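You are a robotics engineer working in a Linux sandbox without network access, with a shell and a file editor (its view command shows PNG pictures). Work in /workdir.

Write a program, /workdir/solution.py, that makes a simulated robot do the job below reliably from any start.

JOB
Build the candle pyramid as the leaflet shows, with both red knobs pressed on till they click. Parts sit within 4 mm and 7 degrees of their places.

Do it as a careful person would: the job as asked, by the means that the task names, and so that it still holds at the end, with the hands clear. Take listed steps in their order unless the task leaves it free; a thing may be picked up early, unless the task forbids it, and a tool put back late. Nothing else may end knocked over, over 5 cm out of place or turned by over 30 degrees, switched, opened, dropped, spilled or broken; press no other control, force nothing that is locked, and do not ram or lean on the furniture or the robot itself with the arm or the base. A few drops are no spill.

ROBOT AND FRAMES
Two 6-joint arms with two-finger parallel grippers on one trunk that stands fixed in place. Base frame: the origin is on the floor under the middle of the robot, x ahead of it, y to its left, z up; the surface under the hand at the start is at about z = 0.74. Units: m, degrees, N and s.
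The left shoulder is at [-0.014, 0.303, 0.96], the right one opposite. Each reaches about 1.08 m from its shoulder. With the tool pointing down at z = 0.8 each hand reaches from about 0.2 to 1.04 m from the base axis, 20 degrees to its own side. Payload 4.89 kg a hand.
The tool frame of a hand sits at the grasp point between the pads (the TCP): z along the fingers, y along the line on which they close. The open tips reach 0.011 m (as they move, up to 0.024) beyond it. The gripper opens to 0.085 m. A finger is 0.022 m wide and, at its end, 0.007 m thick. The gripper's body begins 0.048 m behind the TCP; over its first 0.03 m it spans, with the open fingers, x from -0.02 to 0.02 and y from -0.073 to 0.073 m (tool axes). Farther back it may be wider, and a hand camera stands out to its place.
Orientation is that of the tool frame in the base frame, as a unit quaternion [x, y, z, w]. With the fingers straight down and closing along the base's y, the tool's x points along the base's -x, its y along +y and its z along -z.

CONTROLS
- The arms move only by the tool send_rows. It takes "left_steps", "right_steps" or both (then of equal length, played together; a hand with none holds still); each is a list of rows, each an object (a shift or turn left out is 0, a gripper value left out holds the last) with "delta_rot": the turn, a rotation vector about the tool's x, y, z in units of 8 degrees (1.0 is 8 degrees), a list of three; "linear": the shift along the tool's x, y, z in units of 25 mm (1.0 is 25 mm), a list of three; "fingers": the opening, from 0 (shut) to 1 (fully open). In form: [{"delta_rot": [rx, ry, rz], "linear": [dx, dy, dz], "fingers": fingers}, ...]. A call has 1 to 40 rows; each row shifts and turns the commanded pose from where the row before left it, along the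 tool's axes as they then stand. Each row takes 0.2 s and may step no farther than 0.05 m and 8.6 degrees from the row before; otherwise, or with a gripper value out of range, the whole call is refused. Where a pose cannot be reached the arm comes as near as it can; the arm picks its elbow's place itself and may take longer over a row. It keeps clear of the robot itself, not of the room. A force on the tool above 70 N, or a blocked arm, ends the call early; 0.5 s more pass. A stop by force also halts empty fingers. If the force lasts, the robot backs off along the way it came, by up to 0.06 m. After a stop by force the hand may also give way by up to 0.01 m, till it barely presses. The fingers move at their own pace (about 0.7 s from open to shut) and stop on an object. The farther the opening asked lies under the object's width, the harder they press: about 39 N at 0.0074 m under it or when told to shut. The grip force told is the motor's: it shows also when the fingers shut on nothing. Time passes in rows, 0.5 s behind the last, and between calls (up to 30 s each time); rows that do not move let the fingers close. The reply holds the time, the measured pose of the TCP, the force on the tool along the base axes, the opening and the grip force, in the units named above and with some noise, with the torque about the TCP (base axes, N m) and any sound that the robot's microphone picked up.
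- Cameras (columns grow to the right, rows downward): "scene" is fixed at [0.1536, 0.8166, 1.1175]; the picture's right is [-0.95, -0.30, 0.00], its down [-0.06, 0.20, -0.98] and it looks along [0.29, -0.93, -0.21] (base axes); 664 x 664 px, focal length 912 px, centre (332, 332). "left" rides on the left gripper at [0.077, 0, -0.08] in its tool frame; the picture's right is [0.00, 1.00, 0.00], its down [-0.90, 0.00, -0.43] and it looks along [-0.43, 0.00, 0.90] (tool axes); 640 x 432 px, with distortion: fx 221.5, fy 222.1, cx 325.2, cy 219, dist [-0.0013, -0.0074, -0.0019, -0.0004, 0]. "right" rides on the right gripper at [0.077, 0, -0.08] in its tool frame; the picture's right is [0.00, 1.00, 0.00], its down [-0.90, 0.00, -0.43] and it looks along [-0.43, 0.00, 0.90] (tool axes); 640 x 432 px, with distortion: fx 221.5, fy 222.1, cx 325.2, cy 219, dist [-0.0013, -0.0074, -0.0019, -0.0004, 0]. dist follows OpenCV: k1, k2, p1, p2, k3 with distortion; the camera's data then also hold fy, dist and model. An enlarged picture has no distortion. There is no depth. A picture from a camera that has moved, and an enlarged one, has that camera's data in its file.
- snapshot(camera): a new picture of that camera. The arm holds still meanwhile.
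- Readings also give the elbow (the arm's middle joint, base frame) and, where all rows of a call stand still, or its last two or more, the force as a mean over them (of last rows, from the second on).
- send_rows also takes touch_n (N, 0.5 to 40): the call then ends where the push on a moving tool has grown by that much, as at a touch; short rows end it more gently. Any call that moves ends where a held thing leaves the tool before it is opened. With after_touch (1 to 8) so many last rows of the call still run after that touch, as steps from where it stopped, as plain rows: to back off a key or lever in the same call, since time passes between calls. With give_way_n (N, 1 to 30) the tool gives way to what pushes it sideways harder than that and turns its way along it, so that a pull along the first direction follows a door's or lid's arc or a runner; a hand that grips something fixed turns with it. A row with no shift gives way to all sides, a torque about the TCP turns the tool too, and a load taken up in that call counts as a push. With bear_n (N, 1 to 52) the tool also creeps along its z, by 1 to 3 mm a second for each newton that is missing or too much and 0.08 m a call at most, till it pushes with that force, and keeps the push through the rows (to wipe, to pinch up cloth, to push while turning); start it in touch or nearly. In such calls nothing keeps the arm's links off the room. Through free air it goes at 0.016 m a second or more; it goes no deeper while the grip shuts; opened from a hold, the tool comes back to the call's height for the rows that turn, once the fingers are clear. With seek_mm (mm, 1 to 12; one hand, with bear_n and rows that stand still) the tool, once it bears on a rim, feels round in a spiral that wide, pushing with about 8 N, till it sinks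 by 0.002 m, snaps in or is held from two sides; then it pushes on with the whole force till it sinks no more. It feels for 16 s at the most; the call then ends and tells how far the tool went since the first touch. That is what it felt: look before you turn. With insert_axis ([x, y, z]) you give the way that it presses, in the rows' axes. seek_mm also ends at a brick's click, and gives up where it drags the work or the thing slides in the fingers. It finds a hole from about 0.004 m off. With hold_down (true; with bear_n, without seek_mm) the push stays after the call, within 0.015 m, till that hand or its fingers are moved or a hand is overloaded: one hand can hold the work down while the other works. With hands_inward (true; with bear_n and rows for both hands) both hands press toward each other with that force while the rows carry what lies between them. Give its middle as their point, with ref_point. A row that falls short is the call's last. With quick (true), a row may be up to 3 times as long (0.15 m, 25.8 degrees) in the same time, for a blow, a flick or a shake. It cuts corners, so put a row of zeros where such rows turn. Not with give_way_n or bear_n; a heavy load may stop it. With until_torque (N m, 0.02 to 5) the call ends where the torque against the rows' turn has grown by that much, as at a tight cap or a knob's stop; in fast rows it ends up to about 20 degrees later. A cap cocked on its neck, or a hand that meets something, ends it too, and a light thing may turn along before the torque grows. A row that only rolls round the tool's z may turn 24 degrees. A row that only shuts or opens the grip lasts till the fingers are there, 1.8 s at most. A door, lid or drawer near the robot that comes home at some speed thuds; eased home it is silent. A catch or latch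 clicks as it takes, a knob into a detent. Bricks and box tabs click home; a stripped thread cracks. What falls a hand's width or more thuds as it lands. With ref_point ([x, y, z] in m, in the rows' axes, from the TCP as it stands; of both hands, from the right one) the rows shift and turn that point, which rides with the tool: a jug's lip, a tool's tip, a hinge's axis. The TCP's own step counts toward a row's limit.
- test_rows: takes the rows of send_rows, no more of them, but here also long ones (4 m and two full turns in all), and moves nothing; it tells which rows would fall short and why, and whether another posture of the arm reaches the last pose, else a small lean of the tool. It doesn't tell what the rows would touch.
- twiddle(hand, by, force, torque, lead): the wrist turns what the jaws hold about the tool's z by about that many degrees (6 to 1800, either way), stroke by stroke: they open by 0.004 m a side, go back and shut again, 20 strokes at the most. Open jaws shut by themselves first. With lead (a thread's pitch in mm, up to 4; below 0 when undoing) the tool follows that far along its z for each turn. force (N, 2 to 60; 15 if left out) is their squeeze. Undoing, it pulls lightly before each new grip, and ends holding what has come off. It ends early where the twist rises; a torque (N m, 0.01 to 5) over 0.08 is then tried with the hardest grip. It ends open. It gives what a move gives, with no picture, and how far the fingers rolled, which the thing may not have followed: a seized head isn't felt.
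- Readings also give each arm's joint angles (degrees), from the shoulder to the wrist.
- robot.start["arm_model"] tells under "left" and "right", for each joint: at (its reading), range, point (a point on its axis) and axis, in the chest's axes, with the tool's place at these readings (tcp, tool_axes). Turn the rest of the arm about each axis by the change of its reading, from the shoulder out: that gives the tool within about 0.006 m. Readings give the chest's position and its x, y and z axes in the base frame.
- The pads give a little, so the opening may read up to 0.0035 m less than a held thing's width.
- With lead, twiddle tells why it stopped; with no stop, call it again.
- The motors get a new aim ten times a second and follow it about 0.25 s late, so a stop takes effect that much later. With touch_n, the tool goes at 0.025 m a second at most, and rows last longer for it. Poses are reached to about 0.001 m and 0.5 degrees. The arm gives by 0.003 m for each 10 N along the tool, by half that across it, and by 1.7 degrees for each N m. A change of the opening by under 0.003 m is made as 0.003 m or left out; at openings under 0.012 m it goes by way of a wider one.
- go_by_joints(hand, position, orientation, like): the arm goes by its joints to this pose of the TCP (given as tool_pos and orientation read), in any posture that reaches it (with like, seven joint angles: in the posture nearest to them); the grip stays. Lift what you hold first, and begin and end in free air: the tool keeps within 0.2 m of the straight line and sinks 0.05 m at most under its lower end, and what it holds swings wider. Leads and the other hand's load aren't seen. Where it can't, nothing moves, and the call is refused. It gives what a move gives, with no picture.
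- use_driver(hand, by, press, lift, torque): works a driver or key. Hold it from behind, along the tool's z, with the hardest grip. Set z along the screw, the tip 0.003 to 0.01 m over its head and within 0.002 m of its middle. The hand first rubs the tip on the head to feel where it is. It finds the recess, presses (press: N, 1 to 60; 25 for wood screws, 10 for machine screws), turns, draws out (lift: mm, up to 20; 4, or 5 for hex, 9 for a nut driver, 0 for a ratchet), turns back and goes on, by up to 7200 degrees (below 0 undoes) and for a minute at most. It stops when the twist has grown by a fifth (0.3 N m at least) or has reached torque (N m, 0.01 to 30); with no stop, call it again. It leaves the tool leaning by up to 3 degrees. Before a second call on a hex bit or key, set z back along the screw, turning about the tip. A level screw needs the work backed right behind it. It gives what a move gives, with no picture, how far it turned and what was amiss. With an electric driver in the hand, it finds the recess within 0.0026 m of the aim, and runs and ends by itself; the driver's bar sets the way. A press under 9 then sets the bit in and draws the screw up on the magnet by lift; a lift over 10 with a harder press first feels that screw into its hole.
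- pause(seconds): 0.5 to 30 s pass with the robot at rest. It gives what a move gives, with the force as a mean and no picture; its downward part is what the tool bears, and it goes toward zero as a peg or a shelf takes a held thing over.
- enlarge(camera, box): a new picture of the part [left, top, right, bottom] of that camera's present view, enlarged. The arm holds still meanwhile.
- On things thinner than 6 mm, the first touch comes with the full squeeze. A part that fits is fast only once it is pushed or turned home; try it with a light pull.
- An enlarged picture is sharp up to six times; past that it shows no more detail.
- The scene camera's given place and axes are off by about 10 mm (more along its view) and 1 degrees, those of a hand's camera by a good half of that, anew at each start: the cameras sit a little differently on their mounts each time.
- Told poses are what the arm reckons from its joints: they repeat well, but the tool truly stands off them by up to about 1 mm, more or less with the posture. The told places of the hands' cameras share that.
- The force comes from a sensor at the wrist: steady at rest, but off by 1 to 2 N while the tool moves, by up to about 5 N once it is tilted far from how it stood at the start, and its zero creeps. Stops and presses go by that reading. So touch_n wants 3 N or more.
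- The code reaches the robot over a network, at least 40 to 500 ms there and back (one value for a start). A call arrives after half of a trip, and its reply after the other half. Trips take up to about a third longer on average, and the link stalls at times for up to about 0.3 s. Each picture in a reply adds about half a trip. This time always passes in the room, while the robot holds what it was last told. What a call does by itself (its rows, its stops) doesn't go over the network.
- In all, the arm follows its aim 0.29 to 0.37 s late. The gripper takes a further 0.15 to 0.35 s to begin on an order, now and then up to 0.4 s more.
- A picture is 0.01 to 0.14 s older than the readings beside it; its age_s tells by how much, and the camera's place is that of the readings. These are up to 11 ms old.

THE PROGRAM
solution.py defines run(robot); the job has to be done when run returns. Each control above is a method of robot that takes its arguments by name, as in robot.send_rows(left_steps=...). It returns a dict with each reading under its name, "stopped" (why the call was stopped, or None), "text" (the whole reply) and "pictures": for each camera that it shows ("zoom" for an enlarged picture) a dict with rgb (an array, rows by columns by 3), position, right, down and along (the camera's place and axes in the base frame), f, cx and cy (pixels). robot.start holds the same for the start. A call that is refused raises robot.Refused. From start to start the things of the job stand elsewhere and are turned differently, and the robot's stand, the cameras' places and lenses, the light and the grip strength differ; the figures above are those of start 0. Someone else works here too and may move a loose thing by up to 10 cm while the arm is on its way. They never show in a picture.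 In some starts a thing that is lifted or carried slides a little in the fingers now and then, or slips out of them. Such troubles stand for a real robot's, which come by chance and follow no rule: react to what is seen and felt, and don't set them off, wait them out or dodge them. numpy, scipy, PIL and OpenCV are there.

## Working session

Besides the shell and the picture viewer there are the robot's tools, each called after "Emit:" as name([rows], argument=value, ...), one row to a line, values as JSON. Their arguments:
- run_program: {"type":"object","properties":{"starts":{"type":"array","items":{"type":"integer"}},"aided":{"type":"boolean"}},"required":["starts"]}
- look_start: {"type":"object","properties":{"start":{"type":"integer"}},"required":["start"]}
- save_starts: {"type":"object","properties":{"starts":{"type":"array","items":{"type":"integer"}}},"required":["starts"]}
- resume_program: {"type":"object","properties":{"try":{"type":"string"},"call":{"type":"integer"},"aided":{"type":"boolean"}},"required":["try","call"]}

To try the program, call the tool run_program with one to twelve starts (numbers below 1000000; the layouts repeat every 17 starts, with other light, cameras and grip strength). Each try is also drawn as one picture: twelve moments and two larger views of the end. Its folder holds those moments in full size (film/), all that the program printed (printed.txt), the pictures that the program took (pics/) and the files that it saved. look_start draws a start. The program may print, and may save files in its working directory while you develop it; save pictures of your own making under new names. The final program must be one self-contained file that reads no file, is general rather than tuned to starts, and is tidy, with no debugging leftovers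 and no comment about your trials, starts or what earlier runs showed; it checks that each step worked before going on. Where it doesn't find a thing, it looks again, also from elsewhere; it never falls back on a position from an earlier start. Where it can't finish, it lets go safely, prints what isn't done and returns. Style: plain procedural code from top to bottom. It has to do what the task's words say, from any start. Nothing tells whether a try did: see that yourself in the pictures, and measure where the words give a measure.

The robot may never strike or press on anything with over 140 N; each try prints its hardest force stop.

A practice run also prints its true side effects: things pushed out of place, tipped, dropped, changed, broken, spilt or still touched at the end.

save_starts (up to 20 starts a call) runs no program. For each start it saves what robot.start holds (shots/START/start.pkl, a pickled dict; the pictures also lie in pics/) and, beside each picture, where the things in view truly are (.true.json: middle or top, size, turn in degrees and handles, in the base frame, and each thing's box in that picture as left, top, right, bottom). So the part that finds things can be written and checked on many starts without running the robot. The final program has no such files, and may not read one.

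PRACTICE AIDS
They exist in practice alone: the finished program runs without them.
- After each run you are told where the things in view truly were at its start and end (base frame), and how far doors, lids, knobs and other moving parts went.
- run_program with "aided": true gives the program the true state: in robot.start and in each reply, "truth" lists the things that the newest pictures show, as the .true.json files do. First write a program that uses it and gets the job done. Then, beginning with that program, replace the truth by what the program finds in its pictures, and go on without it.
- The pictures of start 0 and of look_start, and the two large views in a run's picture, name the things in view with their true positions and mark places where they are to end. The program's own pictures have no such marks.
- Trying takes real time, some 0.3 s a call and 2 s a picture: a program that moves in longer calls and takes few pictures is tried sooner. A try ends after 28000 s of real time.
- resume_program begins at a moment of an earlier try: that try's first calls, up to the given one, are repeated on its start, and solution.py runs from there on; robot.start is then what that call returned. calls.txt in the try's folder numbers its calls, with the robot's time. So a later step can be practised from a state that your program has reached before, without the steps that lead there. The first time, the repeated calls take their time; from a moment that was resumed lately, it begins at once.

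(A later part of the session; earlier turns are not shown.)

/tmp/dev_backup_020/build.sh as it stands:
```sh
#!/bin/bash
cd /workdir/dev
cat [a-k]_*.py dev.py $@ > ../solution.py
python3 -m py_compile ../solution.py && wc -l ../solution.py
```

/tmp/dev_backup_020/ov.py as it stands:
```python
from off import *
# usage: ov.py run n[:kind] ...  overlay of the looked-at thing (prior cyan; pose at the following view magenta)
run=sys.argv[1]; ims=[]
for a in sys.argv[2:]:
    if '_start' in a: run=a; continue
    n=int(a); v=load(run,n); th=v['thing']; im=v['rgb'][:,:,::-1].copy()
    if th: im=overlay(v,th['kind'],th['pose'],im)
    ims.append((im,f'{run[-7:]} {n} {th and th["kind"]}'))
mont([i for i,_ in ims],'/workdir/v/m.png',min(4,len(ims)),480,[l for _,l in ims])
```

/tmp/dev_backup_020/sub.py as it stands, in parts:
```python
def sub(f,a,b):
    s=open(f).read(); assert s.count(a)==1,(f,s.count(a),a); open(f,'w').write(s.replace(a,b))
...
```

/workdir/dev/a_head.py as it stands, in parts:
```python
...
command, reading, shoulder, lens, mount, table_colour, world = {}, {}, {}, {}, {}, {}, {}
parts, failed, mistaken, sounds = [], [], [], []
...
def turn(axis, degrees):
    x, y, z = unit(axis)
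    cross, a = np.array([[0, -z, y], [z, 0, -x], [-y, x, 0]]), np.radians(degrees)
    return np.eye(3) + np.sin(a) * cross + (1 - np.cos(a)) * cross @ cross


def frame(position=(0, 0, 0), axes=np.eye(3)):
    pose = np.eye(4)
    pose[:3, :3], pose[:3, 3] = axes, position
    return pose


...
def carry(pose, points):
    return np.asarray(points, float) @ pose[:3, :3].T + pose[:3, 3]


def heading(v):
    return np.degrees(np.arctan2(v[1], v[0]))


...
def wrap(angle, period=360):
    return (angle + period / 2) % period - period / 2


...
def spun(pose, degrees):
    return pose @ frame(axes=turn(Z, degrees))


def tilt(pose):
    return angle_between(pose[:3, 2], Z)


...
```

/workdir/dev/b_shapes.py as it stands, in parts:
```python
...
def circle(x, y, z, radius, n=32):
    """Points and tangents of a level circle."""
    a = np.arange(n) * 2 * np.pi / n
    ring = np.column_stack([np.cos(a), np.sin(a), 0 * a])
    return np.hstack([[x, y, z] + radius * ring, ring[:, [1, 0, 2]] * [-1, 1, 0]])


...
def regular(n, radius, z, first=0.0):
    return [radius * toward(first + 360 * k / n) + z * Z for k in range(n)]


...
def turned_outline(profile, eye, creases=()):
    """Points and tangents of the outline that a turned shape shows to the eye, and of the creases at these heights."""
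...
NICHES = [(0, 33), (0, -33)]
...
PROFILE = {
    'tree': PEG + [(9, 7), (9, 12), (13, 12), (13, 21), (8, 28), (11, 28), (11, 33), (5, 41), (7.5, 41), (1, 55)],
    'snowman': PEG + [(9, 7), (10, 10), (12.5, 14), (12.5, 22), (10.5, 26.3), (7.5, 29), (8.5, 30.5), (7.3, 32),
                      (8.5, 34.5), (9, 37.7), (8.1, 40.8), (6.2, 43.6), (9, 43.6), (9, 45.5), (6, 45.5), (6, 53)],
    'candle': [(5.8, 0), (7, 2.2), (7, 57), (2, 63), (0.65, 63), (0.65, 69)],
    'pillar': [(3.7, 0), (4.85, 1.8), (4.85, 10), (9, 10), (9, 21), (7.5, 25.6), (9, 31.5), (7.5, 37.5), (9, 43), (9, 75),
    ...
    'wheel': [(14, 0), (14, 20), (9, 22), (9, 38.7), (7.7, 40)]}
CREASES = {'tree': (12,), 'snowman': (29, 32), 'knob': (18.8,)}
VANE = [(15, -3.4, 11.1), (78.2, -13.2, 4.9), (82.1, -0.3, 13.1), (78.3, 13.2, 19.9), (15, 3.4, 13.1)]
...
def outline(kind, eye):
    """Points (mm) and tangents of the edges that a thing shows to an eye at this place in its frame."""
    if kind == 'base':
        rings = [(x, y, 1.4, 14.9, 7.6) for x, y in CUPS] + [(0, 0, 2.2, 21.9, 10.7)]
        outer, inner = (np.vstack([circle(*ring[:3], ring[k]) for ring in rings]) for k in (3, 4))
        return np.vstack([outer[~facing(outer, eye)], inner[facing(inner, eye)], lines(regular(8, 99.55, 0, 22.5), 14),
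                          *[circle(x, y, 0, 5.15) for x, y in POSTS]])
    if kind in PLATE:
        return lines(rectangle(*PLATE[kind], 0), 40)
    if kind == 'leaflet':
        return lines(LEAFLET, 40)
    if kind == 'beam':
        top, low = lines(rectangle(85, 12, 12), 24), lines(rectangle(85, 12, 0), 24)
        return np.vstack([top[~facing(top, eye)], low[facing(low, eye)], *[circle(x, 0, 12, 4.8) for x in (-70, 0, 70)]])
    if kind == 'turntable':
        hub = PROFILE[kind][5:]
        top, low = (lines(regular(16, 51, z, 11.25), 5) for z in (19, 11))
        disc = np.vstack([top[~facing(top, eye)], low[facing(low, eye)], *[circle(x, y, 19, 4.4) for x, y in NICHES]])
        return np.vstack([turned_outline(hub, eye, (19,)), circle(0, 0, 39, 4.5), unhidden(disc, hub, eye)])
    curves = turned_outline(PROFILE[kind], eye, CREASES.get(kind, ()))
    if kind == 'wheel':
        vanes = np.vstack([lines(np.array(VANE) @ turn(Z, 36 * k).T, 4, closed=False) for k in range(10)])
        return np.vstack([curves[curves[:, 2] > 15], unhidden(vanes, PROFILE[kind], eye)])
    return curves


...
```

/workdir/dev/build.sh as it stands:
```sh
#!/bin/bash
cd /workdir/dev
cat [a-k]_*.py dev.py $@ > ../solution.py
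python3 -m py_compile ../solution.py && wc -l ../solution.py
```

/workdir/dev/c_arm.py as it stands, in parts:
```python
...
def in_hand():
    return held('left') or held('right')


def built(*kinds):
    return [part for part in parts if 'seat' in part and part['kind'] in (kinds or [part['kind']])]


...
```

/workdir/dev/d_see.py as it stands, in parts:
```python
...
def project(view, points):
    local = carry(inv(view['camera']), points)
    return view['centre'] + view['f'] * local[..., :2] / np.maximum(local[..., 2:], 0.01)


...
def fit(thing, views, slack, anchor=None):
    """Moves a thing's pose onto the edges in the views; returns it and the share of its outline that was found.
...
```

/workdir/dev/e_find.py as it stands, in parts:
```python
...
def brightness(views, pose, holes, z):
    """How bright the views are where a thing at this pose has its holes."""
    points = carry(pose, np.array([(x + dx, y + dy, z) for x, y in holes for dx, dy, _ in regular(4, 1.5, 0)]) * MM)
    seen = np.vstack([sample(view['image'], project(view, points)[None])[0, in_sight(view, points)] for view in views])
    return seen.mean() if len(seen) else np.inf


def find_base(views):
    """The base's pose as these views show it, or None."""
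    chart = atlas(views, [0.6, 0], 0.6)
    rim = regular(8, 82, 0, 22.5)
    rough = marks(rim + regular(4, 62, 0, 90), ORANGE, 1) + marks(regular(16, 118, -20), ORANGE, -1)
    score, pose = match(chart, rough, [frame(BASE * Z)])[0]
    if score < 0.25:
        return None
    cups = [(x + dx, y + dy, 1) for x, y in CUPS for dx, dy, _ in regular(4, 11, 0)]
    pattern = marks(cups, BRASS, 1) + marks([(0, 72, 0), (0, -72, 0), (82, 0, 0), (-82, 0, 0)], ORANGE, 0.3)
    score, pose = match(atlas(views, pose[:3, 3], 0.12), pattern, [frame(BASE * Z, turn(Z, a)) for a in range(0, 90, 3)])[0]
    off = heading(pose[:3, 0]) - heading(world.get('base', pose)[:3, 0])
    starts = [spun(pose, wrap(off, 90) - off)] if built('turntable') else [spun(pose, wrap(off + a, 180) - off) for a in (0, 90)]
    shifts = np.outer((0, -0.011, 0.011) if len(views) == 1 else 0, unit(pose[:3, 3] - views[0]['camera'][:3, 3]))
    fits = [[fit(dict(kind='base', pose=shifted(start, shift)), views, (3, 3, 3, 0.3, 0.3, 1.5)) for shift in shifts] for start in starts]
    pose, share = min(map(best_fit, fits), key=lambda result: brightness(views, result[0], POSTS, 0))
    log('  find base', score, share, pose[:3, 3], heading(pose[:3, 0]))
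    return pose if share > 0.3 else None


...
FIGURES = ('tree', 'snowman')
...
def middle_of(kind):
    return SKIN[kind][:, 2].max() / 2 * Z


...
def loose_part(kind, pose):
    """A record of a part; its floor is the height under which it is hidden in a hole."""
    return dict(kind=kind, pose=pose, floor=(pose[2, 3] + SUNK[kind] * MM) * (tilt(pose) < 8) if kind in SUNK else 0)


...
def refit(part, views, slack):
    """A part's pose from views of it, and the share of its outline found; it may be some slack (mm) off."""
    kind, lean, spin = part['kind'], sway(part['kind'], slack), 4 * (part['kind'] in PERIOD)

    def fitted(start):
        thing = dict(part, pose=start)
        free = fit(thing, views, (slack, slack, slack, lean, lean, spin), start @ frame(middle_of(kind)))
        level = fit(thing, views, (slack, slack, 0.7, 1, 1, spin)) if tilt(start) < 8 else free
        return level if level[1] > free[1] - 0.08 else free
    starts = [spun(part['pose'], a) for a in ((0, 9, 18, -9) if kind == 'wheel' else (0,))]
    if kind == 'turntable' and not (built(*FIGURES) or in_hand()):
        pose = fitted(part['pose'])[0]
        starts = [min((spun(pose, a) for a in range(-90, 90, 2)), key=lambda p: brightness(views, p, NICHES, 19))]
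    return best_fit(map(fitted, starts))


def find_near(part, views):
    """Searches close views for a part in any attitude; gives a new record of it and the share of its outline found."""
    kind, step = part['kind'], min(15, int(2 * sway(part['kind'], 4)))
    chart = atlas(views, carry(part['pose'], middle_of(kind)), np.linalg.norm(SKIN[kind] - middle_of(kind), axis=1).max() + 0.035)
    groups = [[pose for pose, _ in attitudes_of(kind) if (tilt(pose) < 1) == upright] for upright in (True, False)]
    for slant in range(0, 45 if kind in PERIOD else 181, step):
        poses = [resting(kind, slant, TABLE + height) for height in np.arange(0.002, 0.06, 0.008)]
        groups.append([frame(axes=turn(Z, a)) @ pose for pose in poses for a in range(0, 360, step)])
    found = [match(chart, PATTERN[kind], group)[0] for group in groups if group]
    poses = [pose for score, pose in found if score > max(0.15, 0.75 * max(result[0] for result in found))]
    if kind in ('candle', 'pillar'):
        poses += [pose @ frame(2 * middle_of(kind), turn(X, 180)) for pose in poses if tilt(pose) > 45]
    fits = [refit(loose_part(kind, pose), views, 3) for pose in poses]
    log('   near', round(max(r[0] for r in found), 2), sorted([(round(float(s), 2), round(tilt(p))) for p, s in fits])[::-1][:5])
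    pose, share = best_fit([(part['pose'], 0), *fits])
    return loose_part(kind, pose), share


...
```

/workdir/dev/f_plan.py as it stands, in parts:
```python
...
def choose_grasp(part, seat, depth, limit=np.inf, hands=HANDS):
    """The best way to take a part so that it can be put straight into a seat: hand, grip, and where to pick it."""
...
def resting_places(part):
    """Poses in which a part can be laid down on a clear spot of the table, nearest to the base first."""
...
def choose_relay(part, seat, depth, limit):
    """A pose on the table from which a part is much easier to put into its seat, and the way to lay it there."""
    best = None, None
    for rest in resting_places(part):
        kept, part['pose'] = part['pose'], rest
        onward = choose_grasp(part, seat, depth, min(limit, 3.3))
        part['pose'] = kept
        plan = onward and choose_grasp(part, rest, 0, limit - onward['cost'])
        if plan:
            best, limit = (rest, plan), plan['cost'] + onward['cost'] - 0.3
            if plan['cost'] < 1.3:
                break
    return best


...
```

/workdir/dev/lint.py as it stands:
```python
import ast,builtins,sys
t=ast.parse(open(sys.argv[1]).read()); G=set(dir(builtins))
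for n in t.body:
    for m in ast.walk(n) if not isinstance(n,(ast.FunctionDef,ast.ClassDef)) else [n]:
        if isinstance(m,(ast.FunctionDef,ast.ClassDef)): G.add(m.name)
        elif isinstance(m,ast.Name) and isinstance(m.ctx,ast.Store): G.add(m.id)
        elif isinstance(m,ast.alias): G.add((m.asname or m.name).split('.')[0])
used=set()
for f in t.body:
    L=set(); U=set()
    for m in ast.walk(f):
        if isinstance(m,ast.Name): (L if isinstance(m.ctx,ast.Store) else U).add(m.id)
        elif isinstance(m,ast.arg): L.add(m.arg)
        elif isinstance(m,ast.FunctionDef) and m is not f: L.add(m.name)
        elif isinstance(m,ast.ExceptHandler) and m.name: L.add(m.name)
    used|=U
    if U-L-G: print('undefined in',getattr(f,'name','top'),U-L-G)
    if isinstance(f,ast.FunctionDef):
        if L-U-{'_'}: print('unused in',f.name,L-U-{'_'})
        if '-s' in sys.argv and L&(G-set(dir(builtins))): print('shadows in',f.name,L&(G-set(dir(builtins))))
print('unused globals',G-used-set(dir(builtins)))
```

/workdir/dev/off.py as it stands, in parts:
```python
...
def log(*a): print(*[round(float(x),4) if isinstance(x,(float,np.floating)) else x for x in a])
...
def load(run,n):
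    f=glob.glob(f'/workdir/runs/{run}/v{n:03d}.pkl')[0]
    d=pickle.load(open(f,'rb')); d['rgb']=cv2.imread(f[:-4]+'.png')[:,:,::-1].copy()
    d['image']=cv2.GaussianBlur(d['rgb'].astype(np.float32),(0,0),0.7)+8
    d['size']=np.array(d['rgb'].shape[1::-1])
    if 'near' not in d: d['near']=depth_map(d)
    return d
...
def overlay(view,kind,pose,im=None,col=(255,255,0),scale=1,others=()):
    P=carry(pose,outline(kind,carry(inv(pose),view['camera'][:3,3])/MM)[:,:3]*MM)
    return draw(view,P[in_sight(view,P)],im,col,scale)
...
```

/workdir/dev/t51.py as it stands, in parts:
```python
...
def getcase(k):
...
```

```bash
cd /workdir/dev && cat > /tmp/e.py <<'E'
from sub import sub, func
sub('f_plan.py',"""    best = None, None
    for rest in resting_places(part):""","""    best = None, None
    for rest in resting_places(part) if choose_grasp(part, part['pose'], 0) else ():""")
sub('b_shapes.py',"""    curves = turned_outline(PROFILE[kind], eye, CREASES.get(kind, ()))
""","""    curves = turned_outline(PROFILE[kind], eye, CREASES.get(kind, ()))
    if kind == 'knob' and eye[2] < -0.2 * np.linalg.norm(eye):
        return np.vstack([curves, circle(0, 0, 0, 4.3, 48)])
""")
sub('b_shapes.py',"'knob': (18.8,)}","'knob': (0, 18.8)}")
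sub('e_find.py',"""def find_base(views):""",'''def hollowness(views, pose):
    """How much darker than its rim the clearer of the holes of a turntable at this pose is."""
    def contrast(x, y):
        rim = [brightness(views, pose, [(x + dx, y + dy)], 19) for dx, dy, _ in regular(5, 8, 0)]
        return 1 - brightness(views, pose, [(x, y)], 19) / min(rim) if np.isfinite(rim).sum() > 3 else 0
    return max(contrast(x, y) for x, y in NICHES)


def find_base(views):''')
sub('e_find.py',"""    if kind == 'turntable' and not (built(*FIGURES) or in_hand()):
        pose = fitted(part['pose'])[0]
        starts = [min((spun(pose, a) for a in range(-90, 90, 2)), key=lambda p: brightness(views, p, NICHES, 19))]
""","""    if kind == 'turntable' and len(built(*FIGURES)) < 2:
        pose = fitted(part['pose'])[0]
        clear, angle = max((hollowness(views, spun(pose, a)), a) for a in range(-90, 90, 2))
        log('   holes', clear, angle)
        starts = [spun(pose, angle)] if clear > 0.15 else starts
""")
E
PYTHONPATH=. python3 /tmp/e.py && cat > /tmp/t.py <<'E'
from t51 import *
import off,re
LOG=[]; off.log=lambda *a: LOG.append(a)
for run in ['056_start309','055_start309','050_start306','050_start307','050_start308','050_start311','050_start312']:
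    out=[]
    for l in open(f'../runs/{run}/log.txt'):
        m=re.search(r'inspect turntable \[(\d+), (\d+)\]',l)
        if not m or len(out)>5: continue
        V=[load(run,int(n)) for n in m.groups()]; parts[:]=V[0]['parts']; world.update(V[0]['world']); p=V[0]['thing']
        pose=fit(p,V,(2,2,.7,1,1,4))[0]
        H=[(hollowness(V,spun(pose,a)),a) for a in range(-90,90,2)]; b=max(H); o=max(h for h in H if abs(wrap(h[1]-b[1],180))>12)
        out.append(f"{len(built(*FIGURES))}: {b[0]:.2f}@{b[1]} ({o[0]:.2f}) ={heading(pose[:3,0])+b[1]:.0f}")
    print(run,' | '.join(out))
V=[load('050_start308',n) for n in (186,187)]; part,seat=getcase(5); ims=[]
for ns in ((128,129),(143,144),(172,173),(186,187)):
    V=[load('050_start308',n) for n in ns]; f,s=find_near(V[0]['thing'],V); print(s,tilt(f['pose']),heading(f['pose'][:3,2]),carry(f['pose'],middle_of('knob')),LOG[-1])
    im=overlay(V[0],'knob',f['pose'],scale=2); u=project(V[0],carry(f['pose'],middle_of('knob'))[None])[0]*2; ims.append(cv2.getRectSubPix(im,(300,300),tuple(map(float,u))))
cv2.imwrite('/workdir/v/m.png',np.hstack(ims))
E
PYTHONPATH=.:$PYTHONPATH python3 /tmp/t.py
```

```text
056_start309 0: 0.70@0 (-0.01) =-41 | 1: 0.70@-2 (0.00) =-42 | 0: 0.00@48 (0.00) =3 | 0: 0.17@30 (0.07) =-11 | 0: 0.02@34 (0.00) =-7 | 0: 0.35@28 (0.07) =-13
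055_start309 0: 0.73@2 (0.12) =-39 | 0: 0.70@-4 (0.00) =-40 | 0: 0.75@-2 (0.00) =-43
050_start306 0: 0.71@-2 (-0.01) =-92 | 0: 0.78@-2 (0.01) =-141 | 0: 0.69@-2 (-0.00) =-141 | 1: 0.66@2 (0.00) =-137 | 1: 0.63@-2 (0.01) =-142 | 2: 0.00@62 (0.00) =-78
050_start307 0: 0.63@-2 (0.06) =-50 | 0: 0.75@-2 (-0.01) =-54 | 0: 0.73@0 (-0.01) =-52 | 1: 0.66@0 (0.00) =-52 | 1: 0.65@-2 (0.00) =-60 | 0: 0.61@2 (0.17) =-56
050_start308 0: 0.73@2 (-0.01) =-36 | 0: 0.72@-2 (0.00) =-50 | 0: 0.71@-2 (-0.01) =-50 | 1: 0.67@0 (0.00) =-51 | 2: 0.03@56 (0.00) =5
050_start311 0: 0.68@2 (-0.00) =-36 | 0: 0.75@-2 (-0.01) =-51 | 0: 0.78@-2 (-0.00) =-52 | 0: 0.69@-2 (-0.01) =-52 | 1: 0.76@4 (0.00) =-44 | 1: 0.66@-2 (0.22) =-49
050_start312 0: 0.66@2 (-0.02) =-47 | 0: 0.74@-4 (-0.02) =-122 | 0: 0.67@0 (0.11) =-118 | 1: 0.67@2 (0.00) =-116 | 2: 0.03@38 (0.00) =-81
0.3938539982338746 136.3120974631343 70.25166148857153 [ 0.8637 -0.1306  0.7699] ('   near', 0.91, [(0.39, 136), (0.39, 20), (0.38, 57), (0.34, 84), (0.33, 0)])
0.5648835402123178 155.7528309643485 50.0620548093241 [ 0.8635 -0.1307  0.7692] ('   near', 0.91, [(0.56, 156), (0.55, 156), (0.43, 32), (0.38, 104), (0.36, 131)])
0.7083322988251562 153.27896441352462 54.83335115112248 [ 0.8637 -0.1298  0.7683] ('   near', 0.91, [(0.71, 153), (0.41, 148), (0.4, 45), (0.32, 0), (0.31, 126)])
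0.4041130411322808 33.84379603052463 -141.06526982263028 [ 0.8635 -0.1311  0.7704] ('   near', 0.91, [(0.4, 34), (0.36, 11), (0.34, 125), (0.34, 0), (0.32, 67)])
```

View /workdir/v/m.png

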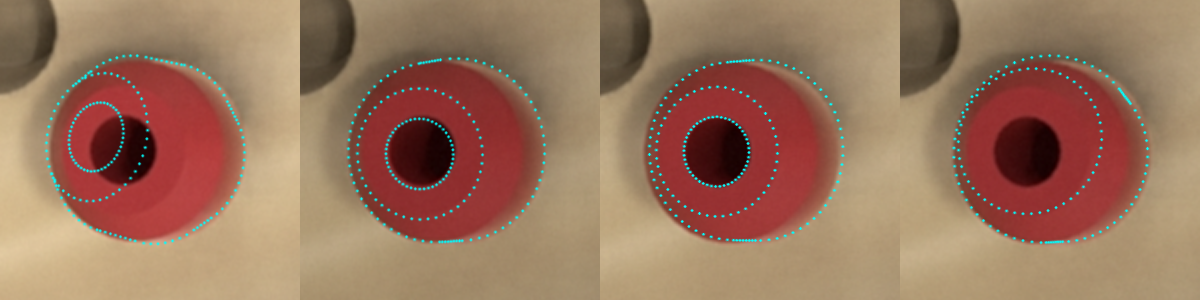

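```bash
cd /workdir/dev && cat > /tmp/e.py <<'E'
from sub import sub, func
sub('e_find.py',"""    fits = [refit(loose_part(kind, pose), views, 3) for pose in poses]
""","""    if kind == 'knob' and poses:
        middle = np.median([carry(pose, middle_of(kind)) for pose in poses], 0)
        poses += [frame(middle, turn(Z, a) @ turn(Y, slant)) @ frame(-middle_of(kind)) for slant in (54, 85, 116, 157) for a in range(0, 360, 24)]
    fits = [refit(loose_part(kind, pose), views, 3) for pose in poses]
""")
sub('e_find.py',"if clear > 0.15 else","if clear > 0.3 else")
E
PYTHONPATH=. python3 /tmp/e.py && cat > /tmp/t.py <<'E'
from t51 import *
import off,re
LOG=[]; off.log=lambda *a: LOG.append(a)
part,seat=getcase(5); ims=[]
for ns in ((128,129),(143,144),(157,158),(186,187)):
    t=time.time(); V=[load('050_start308',n) for n in ns]; f,s=find_near(V[0]['thing'],V); print(round(s,2),round(tilt(f['pose'])),round(heading(f['pose'][:3,2])),carry(f['pose'],middle_of('knob')),LOG[-1][2],round(time.time()-t))
E
PYTHONPATH=.:$PYTHONPATH python3 /tmp/t.py; python3 ov.py 056_start309 58 59 64 65; ls ../runs/05[456]_*/state*.pkl ../runs/050_start307/state*.pkl | sed 's/.*runs.//' | tr '\n' ' '
```

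```text
0.75 154 47 [ 0.8639 -0.1304  0.7695] [(0.75, 154), (0.75, 153), (0.72, 152), (0.71, 153), (0.71, 152)] 9
0.56 156 50 [ 0.8635 -0.1307  0.7692] [(0.56, 156), (0.56, 154), (0.55, 156), (0.55, 156), (0.54, 154)] 9
0.67 155 46 [ 0.864  -0.1304  0.769 ] [(0.67, 155), (0.67, 154), (0.67, 154), (0.66, 152), (0.66, 152)] 8
0.72 154 48 [ 0.8638 -0.1304  0.7692] [(0.72, 154), (0.72, 153), (0.71, 153), (0.61, 153), (0.42, 35)] 9
050_start307/state112.pkl 050_start307/state169.pkl 050_start307/state396.pkl 050_start307/state420.pkl 050_start307/state513.pkl 050_start307/state535.pkl 050_start307/state589.pkl 050_start307/state637.pkl 050_start307/state682.pkl 050_start307/state724.pkl 050_start307/state76.pkl 050_start307/state765.pkl 050_start307/state809.pkl 054_start307/state112.pkl 054_start307/state175.pkl 054_start307/state216.pkl 054_start307/state260.pkl 055_start309/state113.pkl 055_start309/state339.pkl 055_start309/state387.pkl 055_start309/state429.pkl 055_start309/state470.pkl 056_start309/state113.pkl 056_start309/state160.pkl 056_start309/state315.pkl 056_start309/state370.pkl 
```

View /workdir/v/m.png

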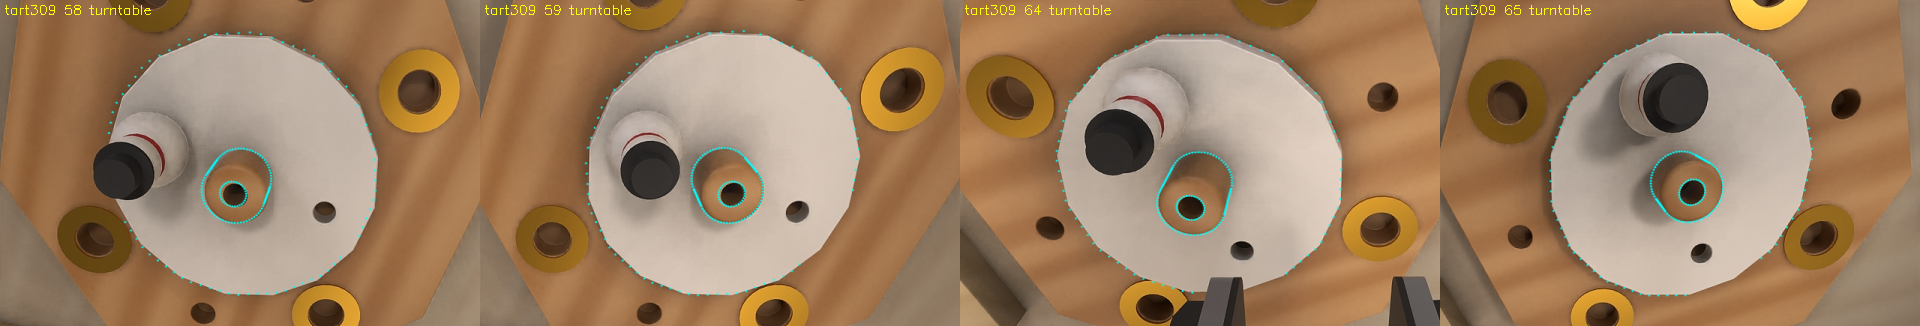

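```bash
cd /workdir/dev && ./build.sh && python3 lint.py ../solution.py; wc -l *.py | tail -80 | grep -E "^ *[0-9]+ ([a-k]_|dev|off)"; cat e_find.py
```

```text
2025 ../solution.py
unused globals {'os', 'in_hand'}
   104 a_head.py
   175 b_shapes.py
   175 c_arm.py
   167 d_see.py
    48 dev.py
   338 e_find.py
   288 f_plan.py
   108 g_start.py
   104 h_work.py
   237 i_hands.py
   281 j_build.py
    84 off.py

# ---------------------------------------------------------------- finding things by their colours

CELL = 0.0025


def tints(image):
    """Log brightness, red over green, and green over blue."""
    r, g, b = cv2.split(np.log(image))
    return cv2.merge([(r + g + b) / 3, r - g, g - b])


def learn_table_colour(hand, views):
    """Takes the table's colour in this hand's camera from a ring round the base."""
    ring = carry(world['base'], np.vstack([circle(0, 0, -20, r, 60)[:, :3] for r in (112, 120, 128)]) * MM)
    seen = [sample(tints(view['image']), project(view, ring)[None])[0, in_sight(view, ring)] for view in views]
    table_colour[hand] = np.median(np.vstack(seen), 0)
    for view in views:
        view.pop('colours', None)


def colours(view):
    """For each pixel how much it is of each of the colours, and last whether the gripper leaves it free."""
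    if 'colours' not in view:
        light, red, yellow = cv2.split(tints(view['image']) - table_colour[view['hand']])

        def over(value, low, high):
            return np.clip((value - low) / (high - low), 0, 1)
        free = np.uint8(view['near'] > 1)
        if 'leaflet' in world:
            sheet = carry(world['leaflet'], SKIN['leaflet'])
            sheet = project(view, sheet[carry(inv(view['camera']), sheet)[:, 2] > 0.02]) / 4
            if len(sheet):
                cv2.fillConvexPoly(free, cv2.convexHull(np.int32(sheet)), 0)
        free = cv2.erode(free, np.ones((3, 3), np.uint8))
        free = cv2.resize(free, None, fx=4, fy=4)[:light.shape[0], :light.shape[1]]
        layers = [over(red - yellow, 0.2, 0.5) * over(red, 0.25, 0.45),
                  over(red, -0.15, -0.35) * over(yellow, -0.2, -0.05),
                  over(red, 0.08, 0.15) * over(yellow, 0.08, 0.17) * over(red - yellow, 0.3, 0.15),
                  over(red + yellow, -0.04, -0.12) * over(red, -0.25, -0.15) * over(light, -0.75, -0.45),
                  over(light, -0.6, -1.0) * over(abs(red + 0.08), 0.3, 0.2) * over(yellow, 0.05, -0.05),
                  over(yellow, 0.04, 0.1) * over(red, 0.15, 0.1) * over(red, -0.1, -0.02) * over(yellow, 0.45, 0.35),
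                  over(yellow - red, 0.3, 0.5) * over(red, -0.15, -0.05),
                  over(abs(red), 0.07, 0.04) * over(abs(yellow), 0.08, 0.05) * over(abs(light), 0.9, 0.6), np.ones_like(red)]
        view['colours'] = cv2.merge([np.float32(layer * free) for layer in layers])
    return view['colours']


def atlas(views, centre, half):
    """A square of the table, on which level slices through the views are drawn as they are needed."""
    return dict(views=views, corner=np.subtract(centre[:2], half), size=int(2 * half / CELL), slices={})


def level_slice(chart, z):
    """The colours that the views show, on average, at each point of the chart at this height."""
    level = round(z / 0.004)
    if level not in chart['slices']:
        total = np.zeros((chart['size'], chart['size'], 9), np.float32)
        for view in chart['views']:
            back = inv(view['camera'])
            lens = np.array([[view['f'], 0, view['centre'][0]], [0, view['f'], view['centre'][1]], [0, 0, 1]])
            plane = lens @ np.column_stack([back[:3, 1] * CELL, back[:3, 0] * CELL, carry(back, [*chart['corner'], level * 0.004])])
            steps = np.arange(chart['size'])
            depth = np.float32(plane[2, 2] + plane[2, 0] * steps + plane[2, 1] * steps[:, None])
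            seen = cv2.warpPerspective(colours(view), plane, total.shape[:2], flags=cv2.INTER_LINEAR | cv2.WARP_INVERSE_MAP)
            total += seen * (depth > 0.05)[..., None]
        chart['slices'][level] = np.uint8(255 * total[..., :8] / (total[..., 8:] + 0.1 * len(chart['views']))).transpose(2, 0, 1).copy()
    return chart['slices'][level]


def marks(points, colour, weight):
    """Points (mm) of a pattern that should have a colour, or with a weight below zero should not."""
    return [(*point[:3], colour, weight / len(points)) for point in points]


def match(chart, pattern, attitudes, allowed=None, count=1):
    """The best places for a pattern of marks in any of the attitudes, as (score, pose), best first."""
    pattern, size = np.array(pattern), chart['size']
    best, which = np.zeros((size, size), np.float32), np.zeros((size, size), int)
    for k, attitude in enumerate(attitudes):
        score = np.zeros((size, size), np.float32)
        for point, (colour, weight) in zip(carry(attitude, pattern[:, :3] * MM), pattern[:, 3:]):
            i, j = np.round(point[:2] / CELL).astype(int)
            layer = level_slice(chart, max(point[2], TABLE))[int(colour), max(i, 0):size + min(i, 0), max(j, 0):size + min(j, 0)]
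            score[max(-i, 0):size - max(i, 0), max(-j, 0):size - max(j, 0)] += np.float32(weight / 255) * layer
        if allowed is not None:
            score *= allowed[k]
        which[score > best] = k
        best = np.maximum(best, score)
    found = []
    for _ in range(count):
        i, j = np.unravel_index(best.argmax(), best.shape)
        found.append((float(best[i, j]), shifted(attitudes[which[i, j]], [*(chart['corner'] + CELL * np.array([i, j])), 0])))
        cv2.circle(best, (int(j), int(i)), 8, 0, -1)
    return found


def covered(chart, things, margin=0.0):
    """The cells of the chart that lie under these things."""
    mask = np.zeros((chart['size'], chart['size']), np.uint8)
    for thing in things:
        cells = (carry(thing['pose'], SKIN[thing['kind']])[:, :2] - chart['corner']) / CELL
        cv2.fillConvexPoly(mask, cv2.convexHull(np.int32(cells[:, ::-1] + 0.5)), 1)
    return cv2.dilate(mask, disc(margin)) > 0


def disc(radius):
    return cv2.getStructuringElement(cv2.MORPH_ELLIPSE, (2 * round(radius / CELL) + 1,) * 2)


def brightness(views, pose, holes, z):
    """How bright the views are where a thing at this pose has its holes."""
    points = carry(pose, np.array([(x + dx, y + dy, z) for x, y in holes for dx, dy, _ in regular(4, 1.5, 0)]) * MM)
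    seen = np.vstack([sample(view['image'], project(view, points)[None])[0, in_sight(view, points)] for view in views])
    return seen.mean() if len(seen) else np.inf


def hollowness(views, pose):
    """How much darker than its rim the clearer of the holes of a turntable at this pose is."""
    def contrast(x, y):
        rim = [brightness(views, pose, [(x + dx, y + dy)], 19) for dx, dy, _ in regular(5, 8, 0)]
        return 1 - brightness(views, pose, [(x, y)], 19) / min(rim) if np.isfinite(rim).sum() > 3 else 0
    return max(contrast(x, y) for x, y in NICHES)


def find_base(views):
    """The base's pose as these views show it, or None."""
    chart = atlas(views, [0.6, 0], 0.6)
    rim = regular(8, 82, 0, 22.5)
    rough = marks(rim + regular(4, 62, 0, 90), ORANGE, 1) + marks(regular(16, 118, -20), ORANGE, -1)
    score, pose = match(chart, rough, [frame(BASE * Z)])[0]
    if score < 0.25:
        return None
    cups = [(x + dx, y + dy, 1) for x, y in CUPS for dx, dy, _ in regular(4, 11, 0)]
    pattern = marks(cups, BRASS, 1) + marks([(0, 72, 0), (0, -72, 0), (82, 0, 0), (-82, 0, 0)], ORANGE, 0.3)
    score, pose = match(atlas(views, pose[:3, 3], 0.12), pattern, [frame(BASE * Z, turn(Z, a)) for a in range(0, 90, 3)])[0]
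    off = heading(pose[:3, 0]) - heading(world.get('base', pose)[:3, 0])
    starts = [spun(pose, wrap(off, 90) - off)] if built('turntable') else [spun(pose, wrap(off + a, 180) - off) for a in (0, 90)]
    shifts = np.outer((0, -0.011, 0.011) if len(views) == 1 else 0, unit(pose[:3, 3] - views[0]['camera'][:3, 3]))
    fits = [[fit(dict(kind='base', pose=shifted(start, shift)), views, (3, 3, 3, 0.3, 0.3, 1.5)) for shift in shifts] for start in starts]
    pose, share = min(map(best_fit, fits), key=lambda result: brightness(views, result[0], POSTS, 0))
    log('  find base', score, share, pose[:3, 3], heading(pose[:3, 0]))
    return pose if share > 0.3 else None


def find_boards(views):
    """Finds the two peg boards. They stand side by side along the wall, which tells where that is."""
    chart = atlas(views, world['base'][:3, 3], 0.55)
    for kind, (a, b) in PLATE.items():
        pattern = marks(lines(rectangle(a - 8, b - 8, 0), 6), PALE, 1) + marks(lines(rectangle(a + 10, b + 10, -10), 6), PALE, -1)
        score, pose = match(chart, pattern, [frame(BOARD * Z, turn(Z, a)) for a in range(0, 180, 3)])[0]
        pose, share = fit(dict(kind=kind, pose=pose), views, (3, 3, 0, 0, 0, 1.5))
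        log(kind, score, share)
        if score > 0.3 and share > 0.4:
            world[kind] = pose
    if all(kind in world for kind in PLATE):
        a, b = (world[kind][:3, 3] for kind in PLATE)
        world['back'] = frame((a + b) / 2, turn(Z, heading(a + b) + wrap(heading(a - b) + 90 - heading(a + b), 180)))


def find_leaflet(views):
    """Finds the leaflet, which stands before the wall; its printed parts are left out of all later searches."""
    middle, up, across = world['base'][:3, 3], unit(LEAFLET[3] - LEAFLET[0]), np.linspace(-190, 190, 7)
    rim = [y * Y + 10 * up for y in across] + [y * Y + h * up for y in (-195, 195) for h in (50, 90, 130)]
    beside = [(-14, y, 0) for y in across] + [y * Y + h * up for y in (-228, 228) for h in (10, 50, 90)]
    ahead = heading(world['back'][:3, 0] if 'back' in world else middle)
    attitudes = [frame(TABLE * Z, turn(Z, ahead + a)) for a in range(-45, 46, 3)]
    score, pose = match(atlas(views, middle, 0.55), marks(rim, WHITE, 1) + marks(beside, WHITE, -1), attitudes)[0]
    log('leaflet', score)
    if score > 0.5:
        world['leaflet'] = fit(dict(kind='leaflet', pose=pose), views, (4, 4, 0, 0, 1, 1.5))[0]
    for view in views:
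        view.pop('colours', None)


def spine(*heights):
    return [z * Z for z in heights]


def rings(radius, *heights):
    return [point for z in heights for point in regular(4 if radius < 30 else 12, radius, z, 45)]


COUNT = {'turntable': 1, 'beam': 1, 'candle': 4, 'knob': 2, 'wheel': 1, 'spindle': 1, 'pillar': 2, 'tree': 1, 'snowman': 1}
SUNK = {'turntable': 10, 'candle': 11, 'pillar': 10, 'spindle': 11, 'tree': 7, 'snowman': 7}
FIGURES = ('tree', 'snowman')
PERIOD = {'turntable': 180, 'beam': 180, 'wheel': 36}
RESTS = {'tree': [(99, 15), (60, 20)], 'snowman': [(99, 15), (60, 20)], 'candle': [(90, 10)], 'pillar': [(90, 5)],
         'spindle': [(90, 3)], 'turntable': [(13, 45)], 'beam': [(0, 4)], 'knob': [(0, 360)], 'wheel': [(0, 360)]}
PATTERN = {
    'turntable': marks(rings(42, 19), WHITE, 0.7) + marks(spine(25, 32), ORANGE, 0.3) + marks(rings(62, 19), WHITE, -0.7),
    'beam': marks([(x, y, 9) for x in (-80, -50, -20, 20, 50, 80) for y in (-7, 7)], GREEN, 1)
    + marks([(x, y, 6) for x in (-70, 0, 70) for y in (-22, 22)] + [(-95, 0, 6), (95, 0, 6)], GREEN, -1),
    'wheel': marks(rings(6, 20, 28, 36), ORANGE, 0.7) + marks(rings(60, 10), PALE, 0.3) + marks(rings(32, 15) + spine(70, 80, 90), ORANGE, -0.7),
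    'candle': marks(rings(3, 16, 30, 42, 54), RED, 1) + marks(rings(16, 20, 45), RED, -0.7),
    'knob': marks(rings(7, 6, 14), RED, 1) + marks(rings(20, 9), RED, -0.5) + marks(spine(44, 52), RED, -0.7),
    'pillar': marks(rings(5, 20, 45, 65, 85, 105), ORANGE, 1) + marks(rings(19, 30, 70, 100), ORANGE, -1),
    'spindle': marks(spine(*range(16, 140, 12)), ORANGE, 1) + marks(rings(10, 30, 70, 110), ORANGE, -1),
    'tree': marks(rings(7, 17) + rings(4, 31) + spine(38, 44), GREEN, 0.75) + marks(spine(4, 8), ORANGE, 0.25)
    + marks(rings(21, 18) + rings(15, 44) + spine(-4, 2, 64), GREEN, -0.5),
    'snowman': marks(rings(6, 17) + spine(24, 37), WHITE, 0.6) + marks(spine(47, 50), BLACK, 0.25) + marks(spine(3, 5), ORANGE, 0.15)
    + marks(rings(21, 18) + rings(17, 38) + spine(-4, 50, 62), WHITE, -0.7)}


def resting(kind, slant, ground):
    """A part's pose when its axis is so far off the vertical, its middle over the origin and its lowest point on the ground."""
    pose = frame(axes=turn(Y, slant)) @ frame(-middle_of(kind))
    return raised(pose, ground - carry(pose, SKIN[kind])[:, 2].min())


def attitudes_of(kind):
    """The ways in which a part usually stands or lies, each with the height of the ground."""
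    found = [(frame((BOARD - SUNK[kind] * MM) * Z), BOARD)] if kind in SUNK else []
    for ground, (slant, step) in itertools.product((TABLE, BOARD), RESTS[kind]):
        pose = resting(kind, slant, ground)
        found += [(frame(axes=turn(Z, a)) @ pose, ground) for a in range(0, 360, step)]
    return found


def middle_of(kind):
    return SKIN[kind][:, 2].max() / 2 * Z


def sway(kind, slack):
    """The turn about its middle that moves a part's ends by one and a half times the slack (mm)."""
    return np.degrees(1.5 * slack * MM / np.linalg.norm(SKIN[kind] - middle_of(kind), axis=1).max())


def loose_part(kind, pose):
    """A record of a part; its floor is the height under which it is hidden in a hole."""
    return dict(kind=kind, pose=pose, floor=(pose[2, 3] + SUNK[kind] * MM) * (tilt(pose) < 8) if kind in SUNK else 0)


def slabs():
    return [dict(kind=kind, pose=world[kind]) for kind in ('base', *PLATE) if kind in world]


def table_top(chart):
    """The cells of the chart that are on the table: the outline round all bare wood that adjoins the slabs."""
    wood = cv2.morphologyEx(np.uint8(level_slice(chart, TABLE)[BARE] > 150), cv2.MORPH_OPEN, disc(0.008))
    labels = cv2.connectedComponents(wood | covered(chart, slabs(), 0.025))[1]
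    cells = np.argwhere(np.isin(labels, labels[covered(chart, slabs())]))
    top = cv2.dilate(cv2.fillConvexPoly(0 * wood, cv2.convexHull(np.int32(cells[:, ::-1])), 1), disc(0.01)) > 0
    spots = chart['corner'] + CELL * np.argwhere(top)
    top[top] = headroom(np.column_stack([spots, np.full(len(spots), TABLE)]), np.zeros(len(spots))) > 0
    return top


def round_cloth(chart, margin):
    """The cells of the chart on or near a patch of green that is too wide for a part."""
    green = np.uint8(level_slice(chart, TABLE + 0.008)[GREEN] > 130) & ~covered(chart, parts, 0.003)
    return cv2.dilate(cv2.morphologyEx(green, cv2.MORPH_OPEN, disc(0.018)), disc(margin))


def find_loose(chart, kind, count):
    """Up to so many parts of a kind, at places that no known part takes up."""
    taken = [part for part in parts if not part.get('hand') and ('seat' not in part or kind in ('wheel', 'pillar', 'spindle'))]
    free, high = table_top(chart) & ~covered(chart, taken, 0.005), covered(chart, slabs())
    if kind in ('wheel', 'pillar', 'spindle'):
        free &= ~covered(chart, slabs()[:1])
    trust = free * 0.6 ** sum((covered(chart, [part]) for part in mistaken if part['kind'] == kind), round_cloth(chart, 0.04) * 0.8)
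    masks = {TABLE: trust * ~high, BOARD: trust * cv2.dilate(np.uint8(high), disc(0.005))}
    attitudes, grounds = zip(*attitudes_of(kind))
    found = match(chart, PATTERN[kind], attitudes, [masks[ground] for ground in grounds], count + 2)
    log('  found', kind, [(round(score, 2), carry(pose, middle_of(kind)).round(3).tolist(), round(tilt(pose))) for score, pose in found])
    found = [(score, loose_part(kind, pose)) for score, pose in found if score > 0.22]
    if len(found) > count > 0 and found[count][0] > found[count - 1][0] - 0.15:
        found.sort(key=lambda result: -result[0] - refit(result[1], chart['views'], 3)[1])
        log('  ranked', [round(score, 2) for score, _ in found])
    return [part for _, part in found[:count]]


def find_cloth(chart):
    """Points all through the room that a green cloth may take up."""
    region, points = round_cloth(chart, 0.025) & ~covered(chart, parts, 0.003), []
    for z in np.arange(TABLE + 0.004, 0.88, 0.008):
        layers = level_slice(chart, z).astype(int)
        cells = 2 * np.argwhere((region & (layers[GREEN] > 60) & (layers[GREEN] + layers[WHITE] > 170))[::2, ::2])
        points.append(np.column_stack([chart['corner'] + CELL * cells, np.full(len(cells), z)]))
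    return np.vstack(points)


def refit(part, views, slack):
    """A part's pose from views of it, and the share of its outline found; it may be some slack (mm) off."""
    kind, lean, spin = part['kind'], sway(part['kind'], slack), 4 * (part['kind'] in PERIOD)

    def fitted(start):
        thing = dict(part, pose=start)
        free = fit(thing, views, (slack, slack, slack, lean, lean, spin), start @ frame(middle_of(kind)))
        level = fit(thing, views, (slack, slack, 0.7, 1, 1, spin)) if tilt(start) < 8 else free
        return level if level[1] > free[1] - 0.08 else free
    starts = [spun(part['pose'], a) for a in ((0, 9, 18, -9) if kind == 'wheel' else (0,))]
    if kind == 'turntable' and len(built(*FIGURES)) < 2:
        pose = fitted(part['pose'])[0]
        clear, angle = max((hollowness(views, spun(pose, a)), a) for a in range(-90, 90, 2))
        log('   holes', clear, angle)
        starts = [spun(pose, angle)] if clear > 0.3 else starts
    return best_fit(map(fitted, starts))


def find_near(part, views):
    """Searches close views for a part in any attitude; gives a new record of it and the share of its outline found."""
    kind, step = part['kind'], min(15, int(2 * sway(part['kind'], 4)))
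    chart = atlas(views, carry(part['pose'], middle_of(kind)), np.linalg.norm(SKIN[kind] - middle_of(kind), axis=1).max() + 0.035)
    groups = [[pose for pose, _ in attitudes_of(kind) if (tilt(pose) < 1) == upright] for upright in (True, False)]
    for slant in range(0, 45 if kind in PERIOD else 181, step):
        poses = [resting(kind, slant, TABLE + height) for height in np.arange(0.002, 0.06, 0.008)]
        groups.append([frame(axes=turn(Z, a)) @ pose for pose in poses for a in range(0, 360, step)])
    found = [match(chart, PATTERN[kind], group)[0] for group in groups if group]
    poses = [pose for score, pose in found if score > max(0.15, 0.75 * max(result[0] for result in found))]
    if kind in ('candle', 'pillar'):
        poses += [pose @ frame(2 * middle_of(kind), turn(X, 180)) for pose in poses if tilt(pose) > 45]
    if kind == 'knob' and poses:
        middle = np.median([carry(pose, middle_of(kind)) for pose in poses], 0)
        poses += [frame(middle, turn(Z, a) @ turn(Y, slant)) @ frame(-middle_of(kind)) for slant in (54, 85, 116, 157) for a in range(0, 360, 24)]
    fits = [refit(loose_part(kind, pose), views, 3) for pose in poses]
    log('   near', round(max(r[0] for r in found), 2), sorted([(round(float(s), 2), round(tilt(p))) for p, s in fits])[::-1][:5])
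    pose, share = best_fit([(part['pose'], 0), *fits])
    return loose_part(kind, pose), share


def find_all(views):
    """Takes stock of the furnishings and of all parts that are not yet built in."""
    if 'leaflet' not in world:
        find_leaflet(views)
    find_boards(views)
    chart = atlas(views, world['base'][:3, 3], 0.55)
    for kind, count in COUNT.items():
        for part in find_loose(chart, kind, count - sum(part['kind'] == kind for part in parts)):
            if kind in FIGURES and refit(part, views, 3)[1] < 0.5:
                part = find_near(part, views)[0]
            elif tilt(part['pose']) < 8:
                part['pose'] = refit(part, views, 2.5)[0]
            parts.append(part)
    world['cloth'] = find_cloth(chart)
    bare = (level_slice(chart, TABLE)[BARE] > 100) & table_top(chart)
    bare = cv2.morphologyEx(np.uint8(bare | covered(chart, slabs() + parts, 0.02)), cv2.MORPH_CLOSE, disc(0.01))
    world['table'] = chart['corner'] + 4 * CELL * np.argwhere(cv2.erode(bare, disc(0.045), borderValue=0)[::4, ::4])
```

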